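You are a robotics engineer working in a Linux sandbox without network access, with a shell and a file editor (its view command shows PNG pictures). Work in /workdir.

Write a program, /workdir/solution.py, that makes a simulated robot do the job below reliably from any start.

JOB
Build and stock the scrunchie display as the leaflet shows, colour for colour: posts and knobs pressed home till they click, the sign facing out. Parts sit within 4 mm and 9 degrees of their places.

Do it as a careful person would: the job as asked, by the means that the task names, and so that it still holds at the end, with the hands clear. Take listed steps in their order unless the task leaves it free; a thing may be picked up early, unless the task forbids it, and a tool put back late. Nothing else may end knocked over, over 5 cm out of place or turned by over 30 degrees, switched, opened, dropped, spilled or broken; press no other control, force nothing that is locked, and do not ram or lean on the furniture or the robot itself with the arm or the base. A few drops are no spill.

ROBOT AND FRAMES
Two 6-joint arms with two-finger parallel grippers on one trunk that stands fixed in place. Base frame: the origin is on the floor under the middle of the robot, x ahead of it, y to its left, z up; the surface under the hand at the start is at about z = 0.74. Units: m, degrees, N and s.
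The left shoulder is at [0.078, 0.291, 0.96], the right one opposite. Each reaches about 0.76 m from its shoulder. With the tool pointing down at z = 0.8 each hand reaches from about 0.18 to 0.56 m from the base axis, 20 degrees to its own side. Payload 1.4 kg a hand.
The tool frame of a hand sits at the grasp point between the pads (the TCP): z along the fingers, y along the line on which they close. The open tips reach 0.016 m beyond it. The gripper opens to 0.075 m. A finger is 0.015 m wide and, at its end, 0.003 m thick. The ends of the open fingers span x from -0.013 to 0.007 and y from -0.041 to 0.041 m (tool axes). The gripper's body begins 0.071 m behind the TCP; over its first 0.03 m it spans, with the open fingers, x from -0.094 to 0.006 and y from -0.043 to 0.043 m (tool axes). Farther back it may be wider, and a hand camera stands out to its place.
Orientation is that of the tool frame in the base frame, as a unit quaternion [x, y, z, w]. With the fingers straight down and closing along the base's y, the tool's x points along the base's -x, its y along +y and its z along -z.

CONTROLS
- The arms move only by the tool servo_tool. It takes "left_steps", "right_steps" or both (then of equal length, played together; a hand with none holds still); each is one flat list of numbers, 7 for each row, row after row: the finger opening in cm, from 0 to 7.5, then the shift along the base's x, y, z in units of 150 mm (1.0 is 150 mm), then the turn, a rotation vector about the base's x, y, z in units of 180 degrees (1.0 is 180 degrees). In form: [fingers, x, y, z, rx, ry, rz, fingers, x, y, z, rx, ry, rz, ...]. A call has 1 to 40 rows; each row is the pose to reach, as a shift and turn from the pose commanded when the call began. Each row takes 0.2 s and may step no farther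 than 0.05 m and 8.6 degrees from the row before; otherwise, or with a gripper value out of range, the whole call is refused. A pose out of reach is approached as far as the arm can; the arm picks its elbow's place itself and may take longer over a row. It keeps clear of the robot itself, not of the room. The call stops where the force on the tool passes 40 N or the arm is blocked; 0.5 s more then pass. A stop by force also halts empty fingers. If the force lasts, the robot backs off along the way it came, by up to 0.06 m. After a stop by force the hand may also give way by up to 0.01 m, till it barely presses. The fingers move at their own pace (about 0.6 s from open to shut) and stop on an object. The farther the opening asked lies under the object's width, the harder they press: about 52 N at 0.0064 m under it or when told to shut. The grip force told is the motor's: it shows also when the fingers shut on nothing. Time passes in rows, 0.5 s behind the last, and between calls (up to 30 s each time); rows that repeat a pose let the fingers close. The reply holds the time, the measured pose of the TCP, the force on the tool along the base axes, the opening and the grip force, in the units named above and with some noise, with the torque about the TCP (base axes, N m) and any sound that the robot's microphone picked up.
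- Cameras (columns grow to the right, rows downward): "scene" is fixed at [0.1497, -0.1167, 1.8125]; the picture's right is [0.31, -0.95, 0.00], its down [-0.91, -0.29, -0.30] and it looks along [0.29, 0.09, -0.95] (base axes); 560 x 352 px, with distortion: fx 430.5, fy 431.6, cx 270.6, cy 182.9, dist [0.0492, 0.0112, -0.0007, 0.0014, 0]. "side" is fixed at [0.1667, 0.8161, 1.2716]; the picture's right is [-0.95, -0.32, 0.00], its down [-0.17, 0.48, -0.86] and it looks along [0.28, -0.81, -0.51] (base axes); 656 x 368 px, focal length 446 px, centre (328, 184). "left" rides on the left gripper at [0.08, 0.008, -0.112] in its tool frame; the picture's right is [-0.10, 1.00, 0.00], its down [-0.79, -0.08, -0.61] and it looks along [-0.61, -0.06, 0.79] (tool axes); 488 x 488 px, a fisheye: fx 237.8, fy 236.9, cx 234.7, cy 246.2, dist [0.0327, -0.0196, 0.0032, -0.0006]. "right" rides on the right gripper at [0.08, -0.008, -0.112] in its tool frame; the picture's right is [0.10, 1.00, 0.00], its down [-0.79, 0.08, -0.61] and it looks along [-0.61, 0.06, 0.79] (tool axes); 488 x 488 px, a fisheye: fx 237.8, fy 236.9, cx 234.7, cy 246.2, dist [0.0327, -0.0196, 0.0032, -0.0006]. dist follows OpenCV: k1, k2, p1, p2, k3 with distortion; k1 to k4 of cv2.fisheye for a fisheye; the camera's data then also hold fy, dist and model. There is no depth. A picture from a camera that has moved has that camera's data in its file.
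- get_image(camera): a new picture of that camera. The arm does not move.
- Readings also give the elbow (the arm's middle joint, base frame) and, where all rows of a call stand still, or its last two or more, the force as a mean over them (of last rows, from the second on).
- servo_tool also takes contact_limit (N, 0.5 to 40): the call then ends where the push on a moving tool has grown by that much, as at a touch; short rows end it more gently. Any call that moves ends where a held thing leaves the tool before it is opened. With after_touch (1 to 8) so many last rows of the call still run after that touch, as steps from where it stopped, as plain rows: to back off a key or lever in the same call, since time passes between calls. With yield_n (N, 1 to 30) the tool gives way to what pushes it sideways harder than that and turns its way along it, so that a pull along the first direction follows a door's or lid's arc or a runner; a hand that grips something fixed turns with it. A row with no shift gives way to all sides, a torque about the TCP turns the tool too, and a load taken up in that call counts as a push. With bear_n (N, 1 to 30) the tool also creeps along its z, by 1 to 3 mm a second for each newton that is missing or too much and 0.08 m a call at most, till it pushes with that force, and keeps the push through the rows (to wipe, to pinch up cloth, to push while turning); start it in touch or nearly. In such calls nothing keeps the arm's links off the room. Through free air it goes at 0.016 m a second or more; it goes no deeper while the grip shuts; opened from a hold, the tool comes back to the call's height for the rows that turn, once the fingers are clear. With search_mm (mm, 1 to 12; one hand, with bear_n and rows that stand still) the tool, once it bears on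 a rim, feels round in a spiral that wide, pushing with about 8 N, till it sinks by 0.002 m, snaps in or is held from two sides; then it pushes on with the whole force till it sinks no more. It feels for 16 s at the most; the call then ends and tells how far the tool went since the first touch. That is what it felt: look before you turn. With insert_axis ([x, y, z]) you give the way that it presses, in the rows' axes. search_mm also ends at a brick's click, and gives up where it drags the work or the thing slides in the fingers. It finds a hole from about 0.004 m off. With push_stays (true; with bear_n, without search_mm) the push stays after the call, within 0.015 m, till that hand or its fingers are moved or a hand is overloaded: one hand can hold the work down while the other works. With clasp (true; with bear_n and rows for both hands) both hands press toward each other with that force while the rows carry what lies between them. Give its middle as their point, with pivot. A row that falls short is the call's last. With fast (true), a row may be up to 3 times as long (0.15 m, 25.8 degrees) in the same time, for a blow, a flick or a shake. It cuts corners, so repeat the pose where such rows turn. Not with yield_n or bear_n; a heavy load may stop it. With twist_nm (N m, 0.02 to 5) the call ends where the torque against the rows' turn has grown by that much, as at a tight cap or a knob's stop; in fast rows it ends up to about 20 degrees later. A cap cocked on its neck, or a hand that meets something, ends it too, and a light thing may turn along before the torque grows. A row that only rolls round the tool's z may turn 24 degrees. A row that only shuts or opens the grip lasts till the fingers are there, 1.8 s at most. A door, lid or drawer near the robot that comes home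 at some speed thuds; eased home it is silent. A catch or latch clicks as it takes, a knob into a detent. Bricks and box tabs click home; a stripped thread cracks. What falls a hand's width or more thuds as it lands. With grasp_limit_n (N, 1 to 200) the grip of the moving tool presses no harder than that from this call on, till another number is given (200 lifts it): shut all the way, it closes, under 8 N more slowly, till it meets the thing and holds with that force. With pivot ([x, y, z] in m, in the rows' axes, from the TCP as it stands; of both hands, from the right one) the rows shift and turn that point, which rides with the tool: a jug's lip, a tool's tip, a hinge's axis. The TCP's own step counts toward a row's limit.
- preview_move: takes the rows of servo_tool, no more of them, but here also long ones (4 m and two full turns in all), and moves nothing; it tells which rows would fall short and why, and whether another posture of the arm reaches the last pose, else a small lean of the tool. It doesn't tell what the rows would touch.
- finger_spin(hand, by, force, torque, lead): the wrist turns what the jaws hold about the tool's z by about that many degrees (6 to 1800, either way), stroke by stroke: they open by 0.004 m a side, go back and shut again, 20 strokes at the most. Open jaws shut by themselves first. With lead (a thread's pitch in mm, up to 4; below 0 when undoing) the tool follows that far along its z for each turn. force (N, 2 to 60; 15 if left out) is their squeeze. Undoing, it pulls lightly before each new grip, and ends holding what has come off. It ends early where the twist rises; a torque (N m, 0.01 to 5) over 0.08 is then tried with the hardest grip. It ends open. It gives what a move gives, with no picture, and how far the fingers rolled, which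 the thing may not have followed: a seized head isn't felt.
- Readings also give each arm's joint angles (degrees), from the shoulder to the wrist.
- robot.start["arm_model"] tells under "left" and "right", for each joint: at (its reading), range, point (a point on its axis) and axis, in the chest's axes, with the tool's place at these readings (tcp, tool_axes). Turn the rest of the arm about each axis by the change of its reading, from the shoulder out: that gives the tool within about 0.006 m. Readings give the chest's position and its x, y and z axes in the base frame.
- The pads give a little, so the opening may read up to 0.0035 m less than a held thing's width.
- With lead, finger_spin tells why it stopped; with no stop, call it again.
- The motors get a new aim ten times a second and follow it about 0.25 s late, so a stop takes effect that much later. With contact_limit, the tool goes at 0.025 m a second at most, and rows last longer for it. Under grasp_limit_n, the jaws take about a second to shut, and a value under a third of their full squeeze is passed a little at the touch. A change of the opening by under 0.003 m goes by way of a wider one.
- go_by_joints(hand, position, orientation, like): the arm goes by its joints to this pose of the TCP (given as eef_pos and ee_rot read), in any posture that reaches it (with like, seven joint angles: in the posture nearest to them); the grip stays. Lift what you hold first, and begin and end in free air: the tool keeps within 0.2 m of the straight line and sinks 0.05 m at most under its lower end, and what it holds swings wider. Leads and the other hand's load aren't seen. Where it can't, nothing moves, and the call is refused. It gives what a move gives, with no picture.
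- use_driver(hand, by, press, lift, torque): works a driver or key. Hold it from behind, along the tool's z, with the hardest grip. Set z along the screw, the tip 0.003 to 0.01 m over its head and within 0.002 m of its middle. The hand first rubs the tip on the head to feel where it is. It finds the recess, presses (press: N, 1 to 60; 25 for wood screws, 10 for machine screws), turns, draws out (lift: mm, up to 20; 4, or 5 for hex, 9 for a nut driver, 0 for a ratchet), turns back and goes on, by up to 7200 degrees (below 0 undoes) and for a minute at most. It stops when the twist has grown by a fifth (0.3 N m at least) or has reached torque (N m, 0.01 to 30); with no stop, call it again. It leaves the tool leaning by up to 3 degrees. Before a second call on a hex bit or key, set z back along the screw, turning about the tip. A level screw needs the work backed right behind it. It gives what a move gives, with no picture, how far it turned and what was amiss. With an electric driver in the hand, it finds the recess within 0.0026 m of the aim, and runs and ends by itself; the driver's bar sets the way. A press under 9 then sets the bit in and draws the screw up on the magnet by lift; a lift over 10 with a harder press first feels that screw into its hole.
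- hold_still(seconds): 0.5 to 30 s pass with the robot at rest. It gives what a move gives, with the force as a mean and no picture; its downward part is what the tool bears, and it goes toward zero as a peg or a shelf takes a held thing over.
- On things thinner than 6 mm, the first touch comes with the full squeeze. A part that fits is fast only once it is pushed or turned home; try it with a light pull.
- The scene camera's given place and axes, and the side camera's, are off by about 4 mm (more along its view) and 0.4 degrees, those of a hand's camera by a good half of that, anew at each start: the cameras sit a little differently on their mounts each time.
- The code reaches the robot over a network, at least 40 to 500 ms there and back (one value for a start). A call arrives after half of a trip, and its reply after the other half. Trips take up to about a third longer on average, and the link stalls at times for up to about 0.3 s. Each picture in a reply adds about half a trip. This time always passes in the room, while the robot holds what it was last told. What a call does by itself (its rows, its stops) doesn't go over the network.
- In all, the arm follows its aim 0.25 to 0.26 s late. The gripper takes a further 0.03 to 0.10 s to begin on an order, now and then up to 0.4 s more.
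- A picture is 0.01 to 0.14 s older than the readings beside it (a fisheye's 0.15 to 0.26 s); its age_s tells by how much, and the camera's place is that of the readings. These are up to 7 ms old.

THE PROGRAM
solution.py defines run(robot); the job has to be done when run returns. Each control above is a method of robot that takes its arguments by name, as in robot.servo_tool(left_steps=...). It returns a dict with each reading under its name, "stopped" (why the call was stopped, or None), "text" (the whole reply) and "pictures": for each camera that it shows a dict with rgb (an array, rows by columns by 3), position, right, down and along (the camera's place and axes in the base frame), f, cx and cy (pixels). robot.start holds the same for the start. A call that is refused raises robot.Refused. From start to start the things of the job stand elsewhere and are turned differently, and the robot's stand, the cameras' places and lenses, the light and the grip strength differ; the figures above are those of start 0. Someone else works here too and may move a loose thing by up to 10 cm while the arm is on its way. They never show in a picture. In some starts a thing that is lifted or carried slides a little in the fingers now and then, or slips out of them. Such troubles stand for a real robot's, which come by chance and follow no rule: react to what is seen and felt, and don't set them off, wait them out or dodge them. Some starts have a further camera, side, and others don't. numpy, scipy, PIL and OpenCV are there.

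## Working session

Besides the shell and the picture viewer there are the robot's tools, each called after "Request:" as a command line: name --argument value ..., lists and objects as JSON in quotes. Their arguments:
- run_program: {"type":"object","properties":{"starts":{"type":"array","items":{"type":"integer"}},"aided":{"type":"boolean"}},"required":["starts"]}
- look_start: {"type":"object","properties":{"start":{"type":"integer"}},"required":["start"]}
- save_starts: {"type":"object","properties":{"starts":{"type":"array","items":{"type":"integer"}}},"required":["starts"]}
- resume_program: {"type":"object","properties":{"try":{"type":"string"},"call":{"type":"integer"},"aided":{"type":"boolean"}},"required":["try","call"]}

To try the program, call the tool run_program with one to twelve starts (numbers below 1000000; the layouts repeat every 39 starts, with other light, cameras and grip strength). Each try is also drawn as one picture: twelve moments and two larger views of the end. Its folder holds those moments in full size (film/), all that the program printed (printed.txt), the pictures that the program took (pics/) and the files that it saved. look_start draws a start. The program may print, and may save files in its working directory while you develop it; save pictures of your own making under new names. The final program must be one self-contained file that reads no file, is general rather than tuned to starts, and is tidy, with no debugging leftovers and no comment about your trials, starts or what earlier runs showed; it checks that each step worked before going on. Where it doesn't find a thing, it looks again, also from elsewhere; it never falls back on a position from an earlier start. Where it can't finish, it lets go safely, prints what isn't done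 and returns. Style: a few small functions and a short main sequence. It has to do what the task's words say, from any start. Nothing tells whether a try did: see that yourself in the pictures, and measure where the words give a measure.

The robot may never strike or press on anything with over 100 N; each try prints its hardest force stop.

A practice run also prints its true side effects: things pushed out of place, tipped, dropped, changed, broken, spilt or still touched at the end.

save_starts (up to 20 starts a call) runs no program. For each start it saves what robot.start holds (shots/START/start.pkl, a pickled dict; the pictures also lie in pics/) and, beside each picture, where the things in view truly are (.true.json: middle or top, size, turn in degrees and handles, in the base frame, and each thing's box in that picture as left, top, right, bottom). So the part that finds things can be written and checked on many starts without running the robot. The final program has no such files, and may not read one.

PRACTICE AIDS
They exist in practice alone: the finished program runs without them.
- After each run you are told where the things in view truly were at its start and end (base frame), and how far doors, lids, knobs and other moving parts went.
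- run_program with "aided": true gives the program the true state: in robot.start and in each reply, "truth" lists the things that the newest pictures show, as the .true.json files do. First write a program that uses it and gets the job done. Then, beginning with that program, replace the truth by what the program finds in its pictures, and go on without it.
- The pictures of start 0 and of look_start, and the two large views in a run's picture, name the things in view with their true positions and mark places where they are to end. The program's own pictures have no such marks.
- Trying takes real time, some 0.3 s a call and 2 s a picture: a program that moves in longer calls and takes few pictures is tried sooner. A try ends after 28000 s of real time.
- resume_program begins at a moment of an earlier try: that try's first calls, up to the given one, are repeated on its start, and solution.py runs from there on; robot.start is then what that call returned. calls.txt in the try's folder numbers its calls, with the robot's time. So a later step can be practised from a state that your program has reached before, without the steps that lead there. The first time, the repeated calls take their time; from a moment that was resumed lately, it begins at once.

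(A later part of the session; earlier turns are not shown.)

```bash
cd /workdir; export OMP_NUM_THREADS=1; cat dev/ends.py; python dev/ends.py 059_start265 059_start267 059_start268 059_start271 059_start272 059_start273; cp tmp/a.png tmp/ends1.png;  python dev/ends.py 059_start275 059_start282 059_start283 059_start287 059_start291 059_start300; cp tmp/a.png tmp/ends2.png; nproc; cat dev/replay.py
```

```text
# end pictures (scene crop about the plinth + last hand pictures) of runs
import sys; sys.path.insert(0,'/workdir/dev')
from geo import *
ims=[]
for r in sys.argv[1:]:
    F=[f for f in sorted(glob.glob(f'/workdir/runs/{r}/pics/*.png')) if 'scene' not in f]
    im=cv2.resize(cv2.imread(F[-1])[40:360,84:404,::-1],(420,420),interpolation=cv2.INTER_CUBIC)[::-1,::-1].copy()
    cv2.putText(im,r,(5,20),0,0.6,(255,0,0),2); ims.append(im)
save('a',grid(ims,min(4,len(ims))))
1
"""python replay.py RUN : runs the program against the pictures of a finished try (moves are taken as ideal)"""
import sys,os; sys.path.insert(0,'/workdir/dev')
import harness, lib, geo, glob, shutil
from harness import *
run=sys.argv[1]; num=run.split('start')[1]; D=f'/workdir/runs/{run}'; os.chdir(D)
for f in ('trace.txt',):
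    if os.path.exists(f): os.remove(f)
files=[f for f in sorted(glob.glob(D+'/pics/*.png')) if int(os.path.basename(f)[:3])>0]
class Fake:
    class Refused(Exception): pass
    start=geo.start(num)
    def __init__(s):
        s.tool={h:pose(s.start[h+'_eef_pos'],Rotation.from_quat(s.start[h+'_ee_rot']).as_matrix()) for h in HANDS}
        s.mount={h:inverse(s.tool[h])@camera_pose(s.start['pictures'][h]) for h in HANDS}; s.w={h:0.075 for h in HANDS}; s.k=0
    def reply(s,**k):
        o=dict(text='',stopped=None,**k)
        for h in HANDS: o.update({h+'_eef_pos':s.tool[h][:3,3],h+'_ee_rot':Rotation.from_matrix(s.tool[h][:3,:3]).as_quat(),h+'_width':s.w[h],h+'_ft_force':0})
        return o
    def upcoming(s):
        if s.k>=len(files): raise harness.Stop()
        f=files[s.k]; name=f.split('_')[-1][:-4]; p=geo.loadpic(f)
        return name,p,(camera_pose(p)@inverse(s.mount[name]) if name in HANDS else None),int(os.path.basename(f)[:3])
    def hold_still(s,**k):
        name,p,t,n=s.upcoming()
        if t is not None:
            d=twist_between(s.tool[name],t)
            if np.linalg.norm(d[:3])>0.008 or np.linalg.norm(d[3:])>0.06: log('DIVERGE',n,dbg.fmt(d))
            s.tool[name]=t
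        return s.reply()
    def get_image(s,camera):
        name,p,t,n=s.upcoming(); s.k+=1; S['n']=n-1
        if name!=camera: print('camera differs at',n); raise harness.Stop()
        return dict(pictures={name:p})
    def servo_tool(s,**k):
        F=sys._getframe(1); names=[]
        while F: names.append((F.f_code.co_name,F.f_locals)); F=F.f_back
        L=dict(reversed(names)); arm=L['servo']['arm']; h=arm.name; o={}
        if 'play' in L:
            for j in L['play']['path']: s.tool[h]=forward(arm.side,np.array(j))[0]; arm.read(s.reply())
        if arm.grip>0: s.w[h]=arm.grip
        elif 'take' in L: s.w[h]=WIDTH[L['take']['part'].kind]
        if 'bear_down' in L:
            name,p,t,n=s.upcoming(); P=L['push_in']; s.tool[h]=shifted(P['target'],-(0.005+P['rise'])*Z)
            if t is None or t[2,3]>P['target'][2,3]+0.012: o['heard']='snap'
            else: s.tool[h]=shifted(P['target'],-0.005*Z)
        return s.reply(**o)
fake=Fake()
def push_in(world,arm,aim,rise):
    target=forward(arm.side,arm.joints_for(aim(rise+0.005))[0])[0]
    while True:
        name,p,t,n=fake.upcoming()
        if name!=arm.name or np.linalg.norm((t-target)[:3,3])>0.016 or (t-target)[2,3]>0.007: break
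        fake.tool[name]=t; lib.look_at_load(world,arm)
    fake.tool[arm.name]=forward(arm.side,arm.joints_for(aim(0))[0])[0]; arm.read(fake.reply()); arm.command=arm.read_tool
lib.push_in=push_in
_thread=lib.thread
def thread(*a):
    try: _thread(*a)
    except Setback as e: log('swallowed',e)
lib.thread=thread
harness.go(fake,None,int(sys.argv[2]) if len(sys.argv)>2 else 9)
```

View /workdir/tmp/ends1.png

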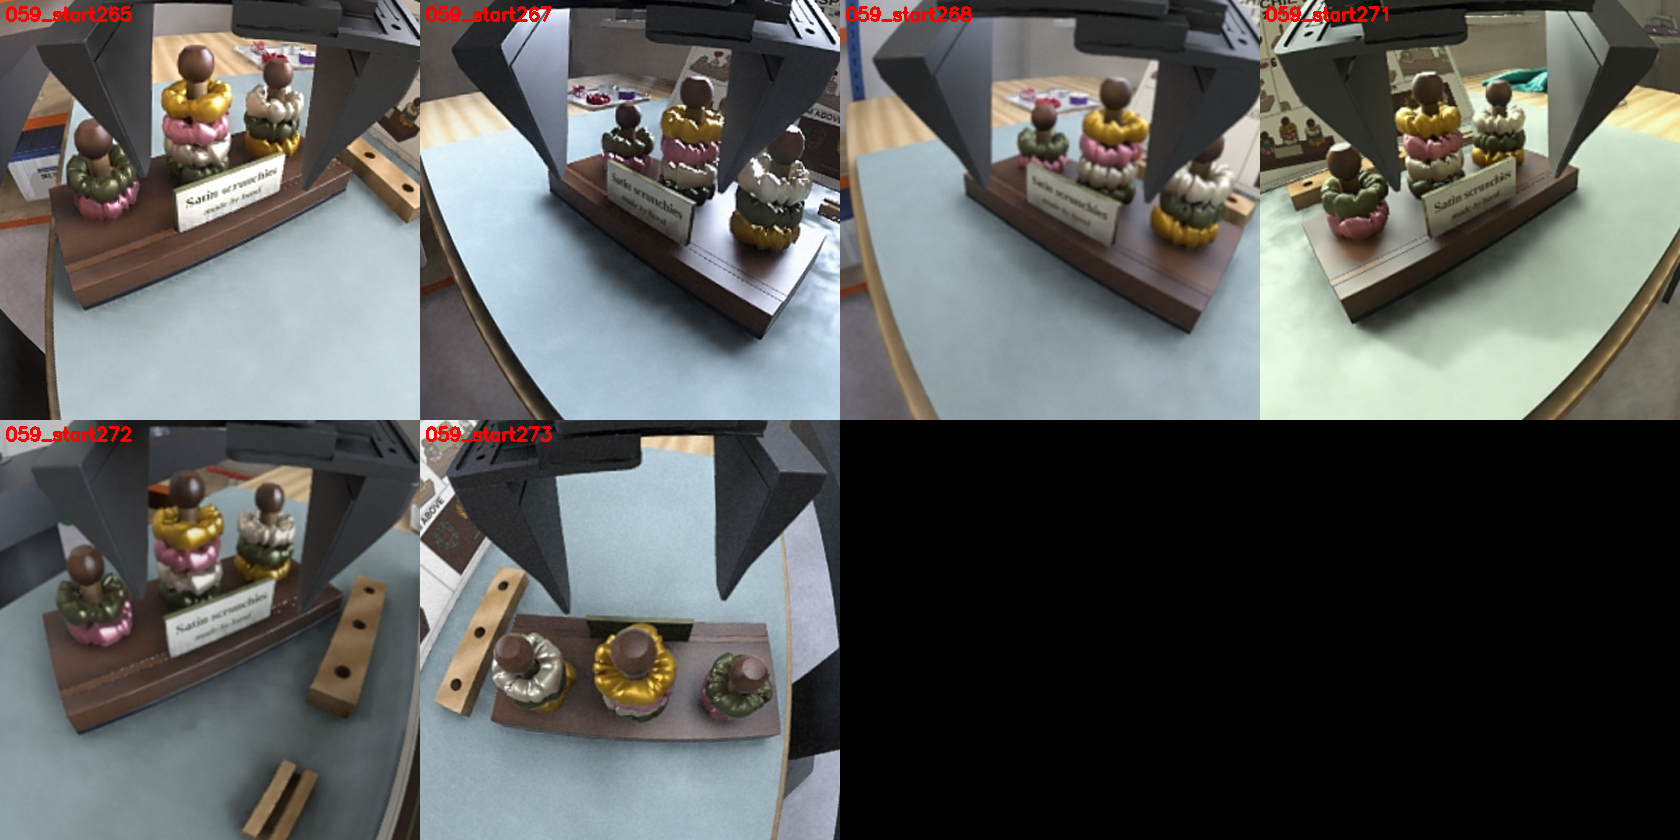

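View /workdir/tmp/ends2.png

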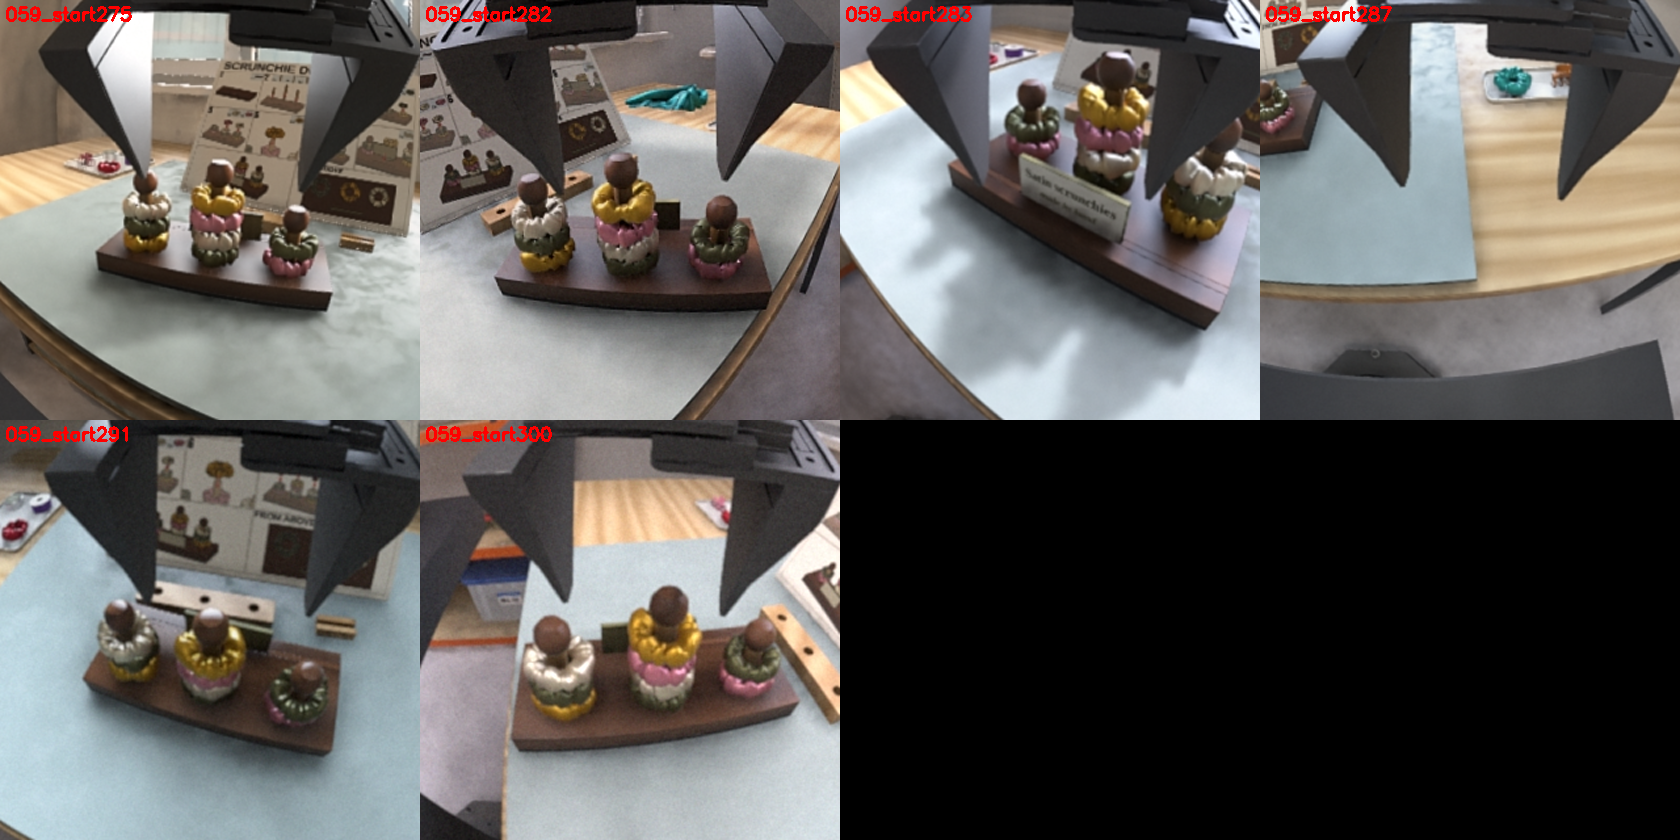

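View /workdir/runs/059_start287/film.png

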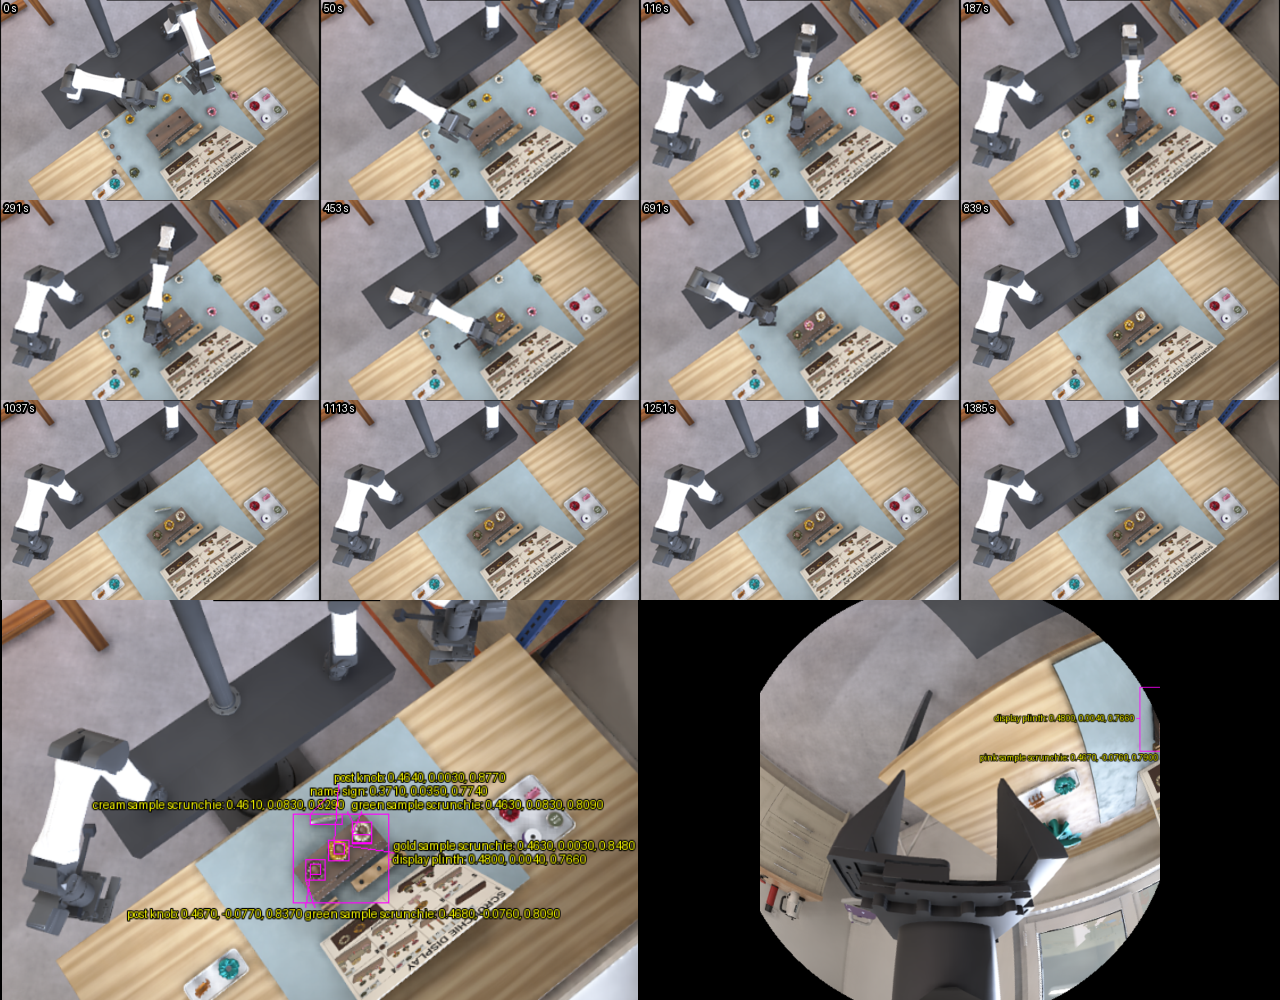

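```bash
cd /workdir; cp solution.py bak/sol_059.py; R=runs/059_start287; ls $R; grep -n "left the tool" $R/calls.txt | cut -c1-300; n=$(grep -n "left the tool" $R/calls.txt | head -1 | cut -d: -f1); sed -n "$((n-30)),$((n+6))p" $R/calls.txt | cut -c1-220; ls $R/pics | tail -75 | head -40 | tr '\n' ' '; for s in 275 282; do grep -n -i "stop" runs/059_start$s/calls.txt | cut -c1-260 | head; done
```

```text
calls.txt
film
film.png
pics
printed.txt
solution.py
651_left.png 654_left.json 654_left.png 657_left.json 657_left.png 660_left.json 660_left.png 664_right.json 664_right.png 667_right.json 667_right.png 670_right.json 670_right.png 674_right.json 674_right.png 677_scene.json 677_scene.png 679_scene.json 679_scene.png 682_left.json 682_left.png 685_left.json 685_left.png 688_left.json 688_left.png 691_left.json 691_left.png 695_right.json 695_right.png 698_right.json 698_right.png 701_right.json 701_right.png 704_right.json 704_right.png 708_scene.json 708_scene.png 710_scene.json 710_scene.png 713_left.json sed: invalid option -- '3'
Usage: sed [OPTION]... {script-only-if-no-other-script} [input-file]...

  -n, --quiet, --silent
                 suppress automatic printing of pattern space
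      --debug
                 annotate program execution
  -e script, --expression=script
                 add the script to the commands to be executed
  -f script-file, --file=script-file
                 add the contents of script-file to the commands to be executed
  --follow-symlinks
                 follow symlinks when processing in place
  -i[SUFFIX], --in-place[=SUFFIX]
                 edit files in place (makes backup if SUFFIX supplied)
  -l N, --line-length=N
                 specify the desired line-wrap length for the 'l' command
  --posix
                 disable all GNU extensions.
  -E, -r, --regexp-extended
                 use extended regular expressions in the script
                 (for portability use POSIX -E).
  -s, --separate
                 consider files as separate rather than as a single,
                 continuous long stream.
      --sandbox
                 operate in sandbox mode (disable e/r/w commands).
  -u, --unbuffered
                 load minimal amounts of data from the input files and flush
                 the output buffers more often
  -z, --null-data
                 separate lines by NUL characters
      --help     display this help and exit
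      --version  output version information and exit

If no -e, --expression, -f, or --file option is given, then the first
non-option argument is taken as the sed script to interpret.  All
remaining arguments are names of input files; if no input files are
specified, then the standard input is read.

GNU sed home page: <https://www.gnu.org/software/sed/>.
General help using GNU software: <https://www.gnu.org/gethelp/>.
```

```bash
cd /workdir; cat src/d1_plan.py src/d2_find.py
```

```text
# ---------------------------------------------------------------- room to move

def finger_balls():
    """Balls (x, y, z, radius) that fill one finger; y counts from its pad."""
    level, far, thick = np.array([[-0.062, -0.09, 0.027], [-0.048, -0.07, 0.02], [-0.03, -0.046, 0.013],
                                  [-0.014, -0.03, 0.0064], [0, -0.018, 0.004], [0.016, -0.005, 0.003]]).T
    balls = [(-0.003, 0.0015, 0.0145, 0.0015)]
    for z in (0.0108, 0.005, -0.001, -0.008, -0.017, -0.028, -0.042, -0.06):
        r, back = np.interp(z, level, thick) / 2, np.interp(z, level, far)
        count = 1 + int(np.ceil((0.007 - back - 2 * r) / max(1.6 * r, 0.009)))
        balls += [(x, r, z, r) for x in np.linspace(0.007 - r, back + r, count)]
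    return np.array(balls)


FINGER_BALLS = finger_balls()
BODY_BALLS = np.array([(x, y, -0.083, 0.013) for x in np.linspace(-0.083, -0.005, 6) for y in np.linspace(-0.032, 0.032, 5)]
                      + [(-0.044, 0, -0.125, 0.05), (-0.044, 0, -0.166, 0.05), (-0.09, 0, -0.166, 0.045),
                         (0.02, 0, -0.125, 0.02), (0.05, 0, -0.128, 0.02), (0.088, 0, -0.123, 0.024)])
LINE_OF_SIGHT = np.linspace([0.08, 0, -0.112], [0.04, 0, 0.04], 12)
LEAFLET_HALF = np.array([0.03, 0.215, 0.16])
LEAFLET_ON_MAT = pose([0.085, 0, 0.006], turn(Y, 30)) @ pose(LEAFLET_HALF * [1, 0, 1])
RACK_ON_MAT = pose([0.025, 0.039, 0.016], turn(Z, -90))
RACK_SEATS, SIGN_BY_RACK = (-0.06, 0, 0.06), pose([0.165, 0, 0.016])


def solids(world, moved=None):
    """All that is in the way once the thing moved has left its place, each with the gap that the hand must keep from it."""
    mat = world.where(world.one("mat"))
    found = [(pose([0, 0, TABLE_Z - 0.1]), [2, 2, 0.1], False, 0), (mat @ LEAFLET_ON_MAT, LEAFLET_HALF, False, 0.012)]
    return found + [(*thing.solid(world.where(thing)),
                     0 if thing.kind in ("mat", "plinth") or thing.fitted and thing.kind == "ring" else 0.003)
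                    for thing in world.things if not thing.held and thing is not moved]


def distance_to(points, frame, half, is_round):
    local = abs(place(inverse(frame), points))
    if is_round:
        local[..., 0], local[..., 1] = np.hypot(local[..., 0], local[..., 1]), 0
    return np.linalg.norm(np.maximum(local - half, 0), axis=-1)


def load_balls(world, thing):
    """Balls that stand for a held thing, in the tool's frame."""
    frame, half, is_round = thing.solid(world.own_pose(thing))
    r = half.min()
    grid = np.stack(np.meshgrid(*[np.linspace(r - h, h - r, int(np.ceil((h - r) / 0.006)) + 1) for h in half]), -1)
    grid = grid[np.hypot(grid[..., 0], grid[..., 1]) <= (half[0] - r + 1e-4 if is_round else 1)]
    return np.c_[place(frame, grid), np.full(len(grid), r)]


def gaps(world, arm, joints, opening, load=None, moved=None):
    """For a stack of joint angles: by how much the arm keeps more than the needed gap from each solid."""
    finger = FINGER_BALLS + [0, opening / 2, 0, 0]
    balls = np.vstack([finger, finger * [1, -1, 1, 1], BODY_BALLS] + ([load_balls(world, load)] if load else []))
    tools, (read, links, _) = arm.tools_at(joints), forward(arm.side, joints)
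    forearm = np.stack([links[:, 3] + share * (links[:, 2] - links[:, 3]) for share in (0, 0.2, 0.4, 0.6)], 1)
    points, radii = np.hstack([place(tools, balls[:, :3]), forearm]), np.r_[balls[:, 3], [0.045] * 4]
    room = [(distance_to(points, *shape) - radii).min(1) - gap for *shape, gap in solids(world, moved)]
    hand, sight = np.hstack([place(tools, balls[:, :3]), place(read, balls[:, :3])]), place(tools, LINE_OF_SIGHT)
    room += [(distance_to(hand, *STAND) - np.tile(balls[:, 3], 2)).min(1) - 0.004,
             np.maximum(distance_to(sight, *STAND).min(1) - 0.008, -0.0005)]
    return np.stack(room, 1)


def stroke_cost(world, arm, tools, rise, opening, moved=None):
    """How awkward it is to come straight down to each of these tool poses from rise above (inf: impossible)."""
    heights = np.linspace(0, rise, 2 + int(rise / 0.03))
    joints, spare = arm.joints_for(pose(heights[:, None, None] * Z) @ tools.reshape(-1, 4, 4))
    spare = spare.min(0)
    cost, able = np.full(len(spare), np.inf), spare > 0.5
    if able.any():
        room, spare = np.min([gaps(world, arm, level[able], opening, moved=moved) for level in joints], 0), spare[able]
        cost[able] = (3 * np.sum(np.maximum(1 - room / 0.015, 0) ** 2, 1) + 3 * np.maximum(1 - spare / 15, 0) ** 2
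                      + np.sum(((joints[0, able, 4:] - [90, 0]) / [40, 165]) ** 2, 1) + 10 * np.maximum(3 - spare, 0)
                      + np.where(room.min(1) > -0.003, 10000 * np.maximum(-room.min(1), 0), np.inf))
    return cost.reshape(tools.shape[:-2])


# ---------------------------------------------------------------- choosing a grasp

PAD = np.array([-0.001, 0, 0.008])
SPINS = pose(rotation=turn(Z, np.arange(0, 360, 10)))
OPENING = {"ring": 0.073, "knob": 0.048, "post": 0.04, "sign": 0.03}
WIDTH = {"ring": 0.053, "knob": 0.026, "post": 0.0145, "sign": 0.0045}
SQUEEZE = {"ring": 8, "knob": 200, "post": 200, "sign": 10}
NOSE = {"post": TENON, "ring": RING_HALF, "knob": KNOB_HALF, "sign": SIGN_HALF[2]}
HOVER, SIGN_TIP = 0.05, 7
# The tips at which a fallen knob rests, and by how much it is turned back from each: onto its side, or so nearly
# upright that it falls the rest of the way. Its pose is counted as if that turn stood it up.
TURN_BACK = {98: 80, 135: 40, 180: 82}


def tip_of(thing, frame):
    """By how many degrees a fallen knob is to be turned back; 0 for anything else."""
    return np.degrees(np.arccos(frame[2, 2])) if thing.kind == "knob" and frame[2, 2] < 0.85 else 0


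def grasps(thing):
    """Ways to hold a part: poses of the tool in the part's frame, and how awkward each is."""
    if thing.kind == "sign":
        ways = [(pose([x, 0, 0.013], tool_rotation(side, tilt)), abs(x) * 20 + ((tilt - 25) / 50) ** 2)
                for x, side, tilt in product((-0.028, -0.016, -0.005, 0.005, 0.016, 0.028), (0, 180), range(-30, 61, 10))]
    elif thing.kind == "post":
        ways = [(pose(height * Z, tool_rotation(0, tilt)) @ pose([0.004, 0, 0.008]), ((tilt - 35) / 30) ** 2 + 30 * height)
                for height, tilt in product((0.03, 0.04, 0.055, 0.07), (5, 20, 35, 45))
                if height < POST_LENGTH[thing.label] - TENON - PEG]
    else:
        tilts = (-15, 0, 15, 30, 42) + (-85, -70, -55, -40, -30, 55, 70, 85) * (thing.kind == "knob")
        ways = [(pose(rotation=tool_rotation(0, tilt)), min(((tilt - 15) / 22) ** 2, 3)) for tilt in tilts]
    return np.array([way @ pose(-PAD) for way, _ in ways]), np.array([cost for _, cost in ways])


def pick_turns(thing, start):
    """How the hand may be turned against a grasp when taking a part at start, and how awkward each turn is. The round
    parts allow any spin, a lying knob may be taken a little askew, and the sign lets itself be tipped in its holder."""
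    if thing.kind == "sign":
        in_holder = thing.parent and start[2, 3] > MAT_Z + SIGN_HALF[2] + 0.001
        angles, top = np.arange(-25, 26, 5) if in_holder else np.zeros(1), pose(SIGN_HALF * Z)
        return top @ pose(rotation=turn(X, angles)) @ inverse(top), (angles / 7) ** 2
    angles = np.arange(-36, 37, 12) if tip_of(thing, start) else np.zeros(1)
    turns = pose(rotation=turn(start[2, :3], angles))[:, None] @ SPINS
    return turns.reshape(-1, 4, 4), np.repeat((angles / 10) ** 2, len(SPINS))


def pick_costs(world, thing, start):
    """The cost of taking a part at start, for each arm, turn and hold. What has just been tried in vain costs more."""
    (holds, awkward), (turns, strain) = grasps(thing), pick_turns(thing, start)
    picks = start @ turns[:, None] @ holds
    slanting = 8 * abs(picks[..., 2, 1]) * (thing.kind != "sign")
    stale = sum(3 * ramp(np.linalg.norm((picks - tool) * [1, 1, 1, 25], axis=(2, 3)), 0.9, 0.3)
                for tool in world.grasps_tried)
    return np.array([stroke_cost(world, arm, picks, HOVER, OPENING[thing.kind]) + 0.7 * parked(arm)
                     for arm in world.arms.values()]) + strain[:, None] + awkward + slanting + stale


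def low_corner(holds):
    """The sign goes into its slot with the lower corner first that is nearer to the fingers.
    For each hold: a frame at that corner, whose x points off the sign's end."""
    ends = np.sign(place(holds, [PAD])[..., 0, 0])
    return pose(rotation=turn(Z, 90 - 90 * ends)) @ pose(SIGN_HALF * [1, 0, -1])


def put_options(world, arm, thing, goal, rise, holds):
    """Tool poses (option, hold) from which a part gets to its goal, and their costs.
    A ring on a post may be let go a little above its seat, where the hand has no room to follow it."""
    turns = SPINS[:1] if thing.kind == "sign" else SPINS
    early = (0, 0.01, 0.02) if thing.kind == "ring" and rise > 0.04 else (0,)
    tools = [shifted(goal, height * Z) @ turns[:, None] @ holds for height in early]
    costs = [stroke_cost(world, arm, level, rise - height, WIDTH[thing.kind] + 0.01, thing) + 250 * height
             for level, height in zip(tools, early)]
    if thing.kind == "sign" and rise > 0.03:
        corner = low_corner(holds)
        tipped = goal @ corner @ pose(0.003 * Z, turn(Y, SIGN_TIP)) @ inverse(corner) @ holds
        costs = np.maximum(costs[0], stroke_cost(world, arm, tipped, 0.012, WIDTH["sign"], thing))
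    return np.vstack(tools), np.vstack(costs)


def put_costs(world, thing, goal, rise):
    """The cost of lowering a part by rise to its goal, for each arm and hold."""
    holds = grasps(thing)[0]
    return np.array([put_options(world, arm, thing, goal, rise, holds)[1].min(0, keepdims=True)
                     for arm in world.arms.values()])


def free_spots(world, thing, near):
    """Places on the mat where a part could be set down, the roomiest and nearest first."""
    mat, radius = world.where(world.one("mat")), thing.solid(pose())[1][0]
    grid = lattice(np.arange(-0.245, 0.04, 0.02), np.arange(-0.31, 0.32, 0.02), [MAT_HALF[2] + NOSE[thing.kind]])
    spots, chosen = place(mat, grid).reshape(-1, 3), []
    room = np.min([distance_to(spots, *shape) for *shape, _ in solids(world)[1:] if shape[1] is not MAT_HALF], 0) - radius
    for k in np.argsort(np.linalg.norm(spots - near, axis=1) - 4 * np.minimum(room, 0.045)):
        if room[k] > 0.015 and all(np.linalg.norm(spots[k] - other) > 0.07 for other in chosen):
            chosen.append(spots[k])
    return chosen[:10]


def ways_to_rest(thing, frame):
    """The rotations in which a part that has this pose could be set down without being turned over."""
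    if thing.kind == "sign" or tip_of(thing, frame):
        return turn(Z, np.arange(0, 360, 30)) @ turn(Y, tip_of(thing, frame))
    return [np.eye(3)]


Move = namedtuple("Move", "cost thing arm turn hold goal")


def cheapest_move(world, thing, goal, costs):
    arm, spin, hold = np.unravel_index(costs.argmin(), costs.shape)
    return Move(costs.min(), thing, list(world.arms.values())[arm], pick_turns(thing, world.where(thing))[0][spin],
                grasps(thing)[0][hold], goal)


def plan_move(world, parts, goal, rise):
    """The best move that takes one of these parts to the goal or, where that is awkward, to a stop on the way there."""
    putting = put_costs(world, parts[0], goal, rise)
    picking = {part: pick_costs(world, part, world.where(part)) for part in parts}
    moves = [cheapest_move(world, part, goal, picking[part] + putting) for part in parts]
    for part in [part for part in parts if part.kind != "post"]:
        for spot in free_spots(world, part, goal[:3, 3] * [0, 1, 1] + 0.35 * X):
            if min(move.cost for move in moves) < max(16, picking[part].min() + 11) or picking[part].min() == np.inf:
                break
            for stop in (pose(spot, rotation) for rotation in ways_to_rest(part, world.where(part))):
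                costs = picking[part] + put_costs(world, part, stop, 0.025) + 4
                if np.isfinite(costs.min()):
                    moves.append(cheapest_move(world, part, stop, costs + np.min(pick_costs(world, part, stop) + putting)))
    return min(moves, key=lambda move: move.cost)


def parking(arm):
    return pose([0.2, 0.5 * arm.side, 0.98], tool_rotation(45 * arm.side, 10))


def parked(arm):
    return apart(arm.tool(), parking(arm)) < 0.06


# ---------------------------------------------------------------- finding things

# Colours as warmth, greenness and brightness (logarithms), counted from the mat's colour in the same picture.
TINT = np.array([[1, 0, -1], [-0.5, 1, -0.5], [1 / 3, 1 / 3, 1 / 3]], np.float32)
RING_TINTS = {"pink": (0.36, -0.24, -0.25), "gold": (1.05, 0.24, -0.48), "green": (0.32, 0.1, -0.75),
              "cream": (0.21, -0.01, -0.08), "teal": (-1.0, 0.4, -0.6), "red": (1.1, -0.7, -0.9)}
WALNUT, WALNUT_SHEEN, PALE_WOOD = (0.48, -0.075, -0.8), (0.3, -0.08, -0.42), (0.44, 0.02, -0.1)
CELL = 0.002


def ramp(values, low, high):
    return np.float32(np.clip((values - low) / (high - low), 0, 1))


def tints_of(picture):
    return np.log(picture["rgb"].astype(np.float32) + 12) @ TINT.T


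def unlike(tints, tint, shade=0.3):
    """Distance between colours; about 1 is the spread of one material under changing light."""
    tint = np.float32(tint)
    return np.linalg.norm((tints - tint) / (np.float32([0.1, 0.04, shade]) + 0.15 * abs(tint)), axis=-1)


def lattice(*axes):
    return np.stack(np.meshgrid(*axes, indexing="ij"), -1).squeeze()


class PlanView:
    """A picture redrawn as seen from above, for what lies at the given height."""

    def __init__(self, world, name, picture, height, centre=(0.5, 0), half=(0.4, 0.72)):
        camera, mat = world.camera(name, picture), world.where(world.one("mat"))
        hidden, tints = world.hidden(name, picture), tints_of(picture)
        page = lattice([-1], *[np.linspace(-1, 1, 6)] * 2).reshape(-1, 3) * LEAFLET_HALF
        cover(hidden, project(picture, camera, place(mat @ LEAFLET_ON_MAT, page)))
        pixels = project(picture, camera,
                         place(mat, lattice(np.linspace(-1, 0.25, 60), np.linspace(-1, 1, 120), [1]) * MAT_HALF))
        seen = sample(tints, pixels)[sample(hidden, pixels, 1) == 0]
        if len(seen):
            seen = seen[seen[:, 0] <= np.median(seen[:, 0])]
            tints -= np.median(seen[seen[:, 2] >= np.median(seen[:, 2])], 0)
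        else:
            hidden[:] = 1  # without the mat, no colour can be judged

        self.points = lattice(*[np.arange(mid - reach, mid + reach, CELL) for mid, reach in zip(centre, half)], [height])
        pixels, local = project(picture, camera, self.points), place(inverse(mat), self.points)
        self.tints = sample(tints, pixels)
        self.shows = np.float32((sample(hidden, pixels, 1) == 0) & ~behind_stand(self.points, camera))
        self.on_mat = np.all(abs(local[..., :2]) < MAT_HALF[:2], -1)
        self.on_table = (local[..., 0] > -MAT_HALF[0] - 0.015) & (unit(camera[:3, 3] - self.points)[..., 2] > 0.6)
        self.bare = ramp(np.where(self.on_mat, unlike(self.tints, (0, 0, -0.15), 0.5),
                                  unlike(self.tints, PALE_WOOD, 0.5)), 2, 1.2)

    def at(self, image, points):
        return sample(image, (points[None, :, 1::-1] - self.points[0, 0, 1::-1]) / CELL)[0]

    def likeness(self, tint):
        return ramp(unlike(self.tints, tint), 2.2, 1.2)

    def around(self, image, radius, count=16):
        """For every cell, the values on a circle round it."""
        return np.stack([cv2.warpAffine(image, np.float32([[1, 0, -y], [0, 1, -x]]), image.shape[1::-1])
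                         for x, y, _ in spokes(count) * radius / CELL])

    def peaks(self, score, least, radius):
        """The scores and cells, best first, where the score peaks and a thing of this radius is in full view."""
        whole = cv2.erode(self.shows, np.ones((int(1.6 * radius / CELL) | 1,) * 2)) * self.on_table
        score = cv2.GaussianBlur(score, (0, 0), 1.0)
        top = (score > least) & (whole > 0) & (score >= cv2.dilate(score, np.ones((int(2 * radius / CELL) | 1,) * 2)))
        return sorted(((score[cell], cell) for cell in zip(*np.nonzero(top))), reverse=True)

    def best_pose(self, score, patches, yaws):
        """Where, and how well, a pattern of weighted rectangles (centre, half sizes, weight) fits a score."""
        reach = max(np.linalg.norm(np.abs(centre) + half) for centre, half, _ in patches) // CELL + 1
        cells, fits = lattice(*[np.arange(-reach, reach + 1) * CELL] * 2), []
        for yaw in yaws:
            masks = [np.all(abs(cells @ turn(Z, yaw)[:2, :2] - centre) < half, -1) for centre, half, _ in patches]
            kernel = np.float32(sum(patch[2] * mask / mask.sum() for patch, mask in zip(patches, masks)))
            fit = cv2.filter2D((score - 0.5) * self.shows, -1, kernel, borderType=cv2.BORDER_CONSTANT)
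            fits.append((fit.max(), pose(self.points.reshape(-1, 3)[fit.argmax()], turn(Z, yaw))))
        return max(fits, key=lambda entry: entry[0])


def block_pattern(half, rim):
    """A rectangle against the band round it; a perfect fit scores 1."""
    inner, outer = np.prod(half[:2]), np.prod(half[:2] + rim)
    return [((0, 0), half[:2], 1 + inner / (outer - inner)), ((0, 0), half[:2] + rim, -outer / (outer - inner))]


def find_mat(view):
    """The mat lies along the table's near edge: wood beside it, and none on it or beyond that edge."""
    near, side = MAT_HALF[:2]
    patches = [(RACK_ON_MAT[:2, 3], RACK_HALF[1::-1], 0.6)]
    for way in (1, -1):
        patches += [((0.12 - near, way * (side + 0.015)), (0.13, 0.015), 0.5),
                    ((0.12 - near, way * (side - 0.015)), (0.13, 0.015), -0.5),
                    ((0.02 - near, way * (side + 0.04)), (0.03, 0.04), 0.25),
                    ((-0.04 - near, way * (side + 0.04)), (0.03, 0.04), -0.25),
                    (RACK_ON_MAT[:2, 3] + [0.028 * way, 0], (0.01, RACK_HALF[0]), -0.3)]
    wood = ramp(view.tints[..., 0], 0.18, 0.32) * ramp(view.tints[..., 2], -0.7, -0.4)
    return view.best_pose(wood, patches, np.arange(-6, 6.1, 1.5))


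def find_plinth(view):
    """The plinth is the large block of dark wood; its slot and holes tell its front from its back."""
    wood = np.maximum(view.likeness(WALNUT), view.likeness(WALNUT_SHEEN)) * view.on_table
    fit, frame = view.best_pose(wood, block_pattern(PLINTH_HALF, 0.015), np.arange(0, 180, 4))
    dark = np.array([[x, HOLE_Y, 0] for x in HOLE_X.values()] + [[x, SLOT_Y, 0] for x in np.linspace(-0.035, 0.035, 5)])
    depth = cv2.erode(view.tints[..., 2], np.ones((5, 5)))
    return fit, min((frame, frame @ pose(rotation=turn(Z, 180))), key=lambda way: view.at(depth, place(way, dark)).sum())


def find_rings(view):
    """Scrunchies: pleats all the way round, one colour, a hole, and bare ground about them."""
    slopes = np.dstack([cv2.Sobel(view.tints[..., 2], -1, *order, scale=1 / 8) for order in ((0, 1), (1, 0))])
    pleats = abs(np.einsum("kijc,kc->kij", view.around(slopes, 0.0175, 36), np.float32(np.cross(Z, spokes(36))[:, :2])))
    pleats = np.sort(pleats.reshape(6, 6, *view.shows.shape).mean(1), 0)[:3].mean(0)
    weights = np.float32([1, 2.5, 0.5])
    soft = cv2.GaussianBlur(view.tints, (0, 0), 1.0) * weights
    tube = view.around(soft, 0.018)
    tint = tube.mean(0)
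    mottle = np.linalg.norm((tube - tint)[..., :2], axis=-1).mean(0)
    rim = np.sort(np.linalg.norm(view.around(soft, 0.034) - tint, axis=-1), 0)[2:8].mean(0)
    score = np.sqrt(pleats) * (rim + 0.3 * np.linalg.norm(soft - tint, axis=-1)) / (mottle + 0.1)
    misfits = np.stack([unlike(tint / weights, known) for known in RING_TINTS.values()], -1)
    score *= ramp(view.around(view.bare, 0.038).mean(0), 0.3, 0.75) * ramp(misfits.min(-1), 3, 1.5)
    return [(sure, view.points[cell], "ring", list(RING_TINTS)[misfits[cell].argmin()])
            for sure, cell in view.peaks(score, 0.2, RING_R)]


def find_knobs(view):
    """Knobs: small round patches of dark wood that stand out from the ground on every side."""
    soft = cv2.GaussianBlur(view.tints, (0, 0), 1.0)
    inside = view.around(soft, 0.007).mean(0)
    outside = view.around(soft, 0.02)
    rim = np.sort(outside[..., 2] - inside[..., 2] + abs(outside[..., 0] - inside[..., 0]), 0)[1:6].mean(0)
    wood = np.maximum(view.likeness(WALNUT), ramp(view.tints[..., 2], -0.9, -1.3) * ramp(view.tints[..., 1], 0.05, -0.03))
    score = ramp(rim, 0.1, 0.7) * view.around(wood, 0.0095).mean(0)
    score *= ramp(view.around(view.bare, 0.022).mean(0), 0.3, 0.7)
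    return [(sure, view.points[cell], "knob", None) for sure, cell in view.peaks(score, 0.27, KNOB_R)]


def find_clutter(view):
    """Poses and half sizes of the larger things that stand on the table beside the mat."""
    other = np.uint8((view.bare < 0.5) & (view.shows > 0) & view.on_table & ~view.on_mat)
    other = cv2.morphologyEx(cv2.morphologyEx(other, cv2.MORPH_CLOSE, np.ones((5, 5))), cv2.MORPH_OPEN, np.ones((29, 29)))
    boxes = [cv2.minAreaRect(shape) for shape in cv2.findContours(other, cv2.RETR_EXTERNAL, cv2.CHAIN_APPROX_SIMPLE)[0]]
    return [(pose(view.points[round(row), round(column)] * [1, 1, 0] + TABLE_Z * Z, turn(Z, -angle)),
             np.array([long * CELL / 2, wide * CELL / 2, 0.025])) for (column, row), (wide, long), angle in boxes]
```

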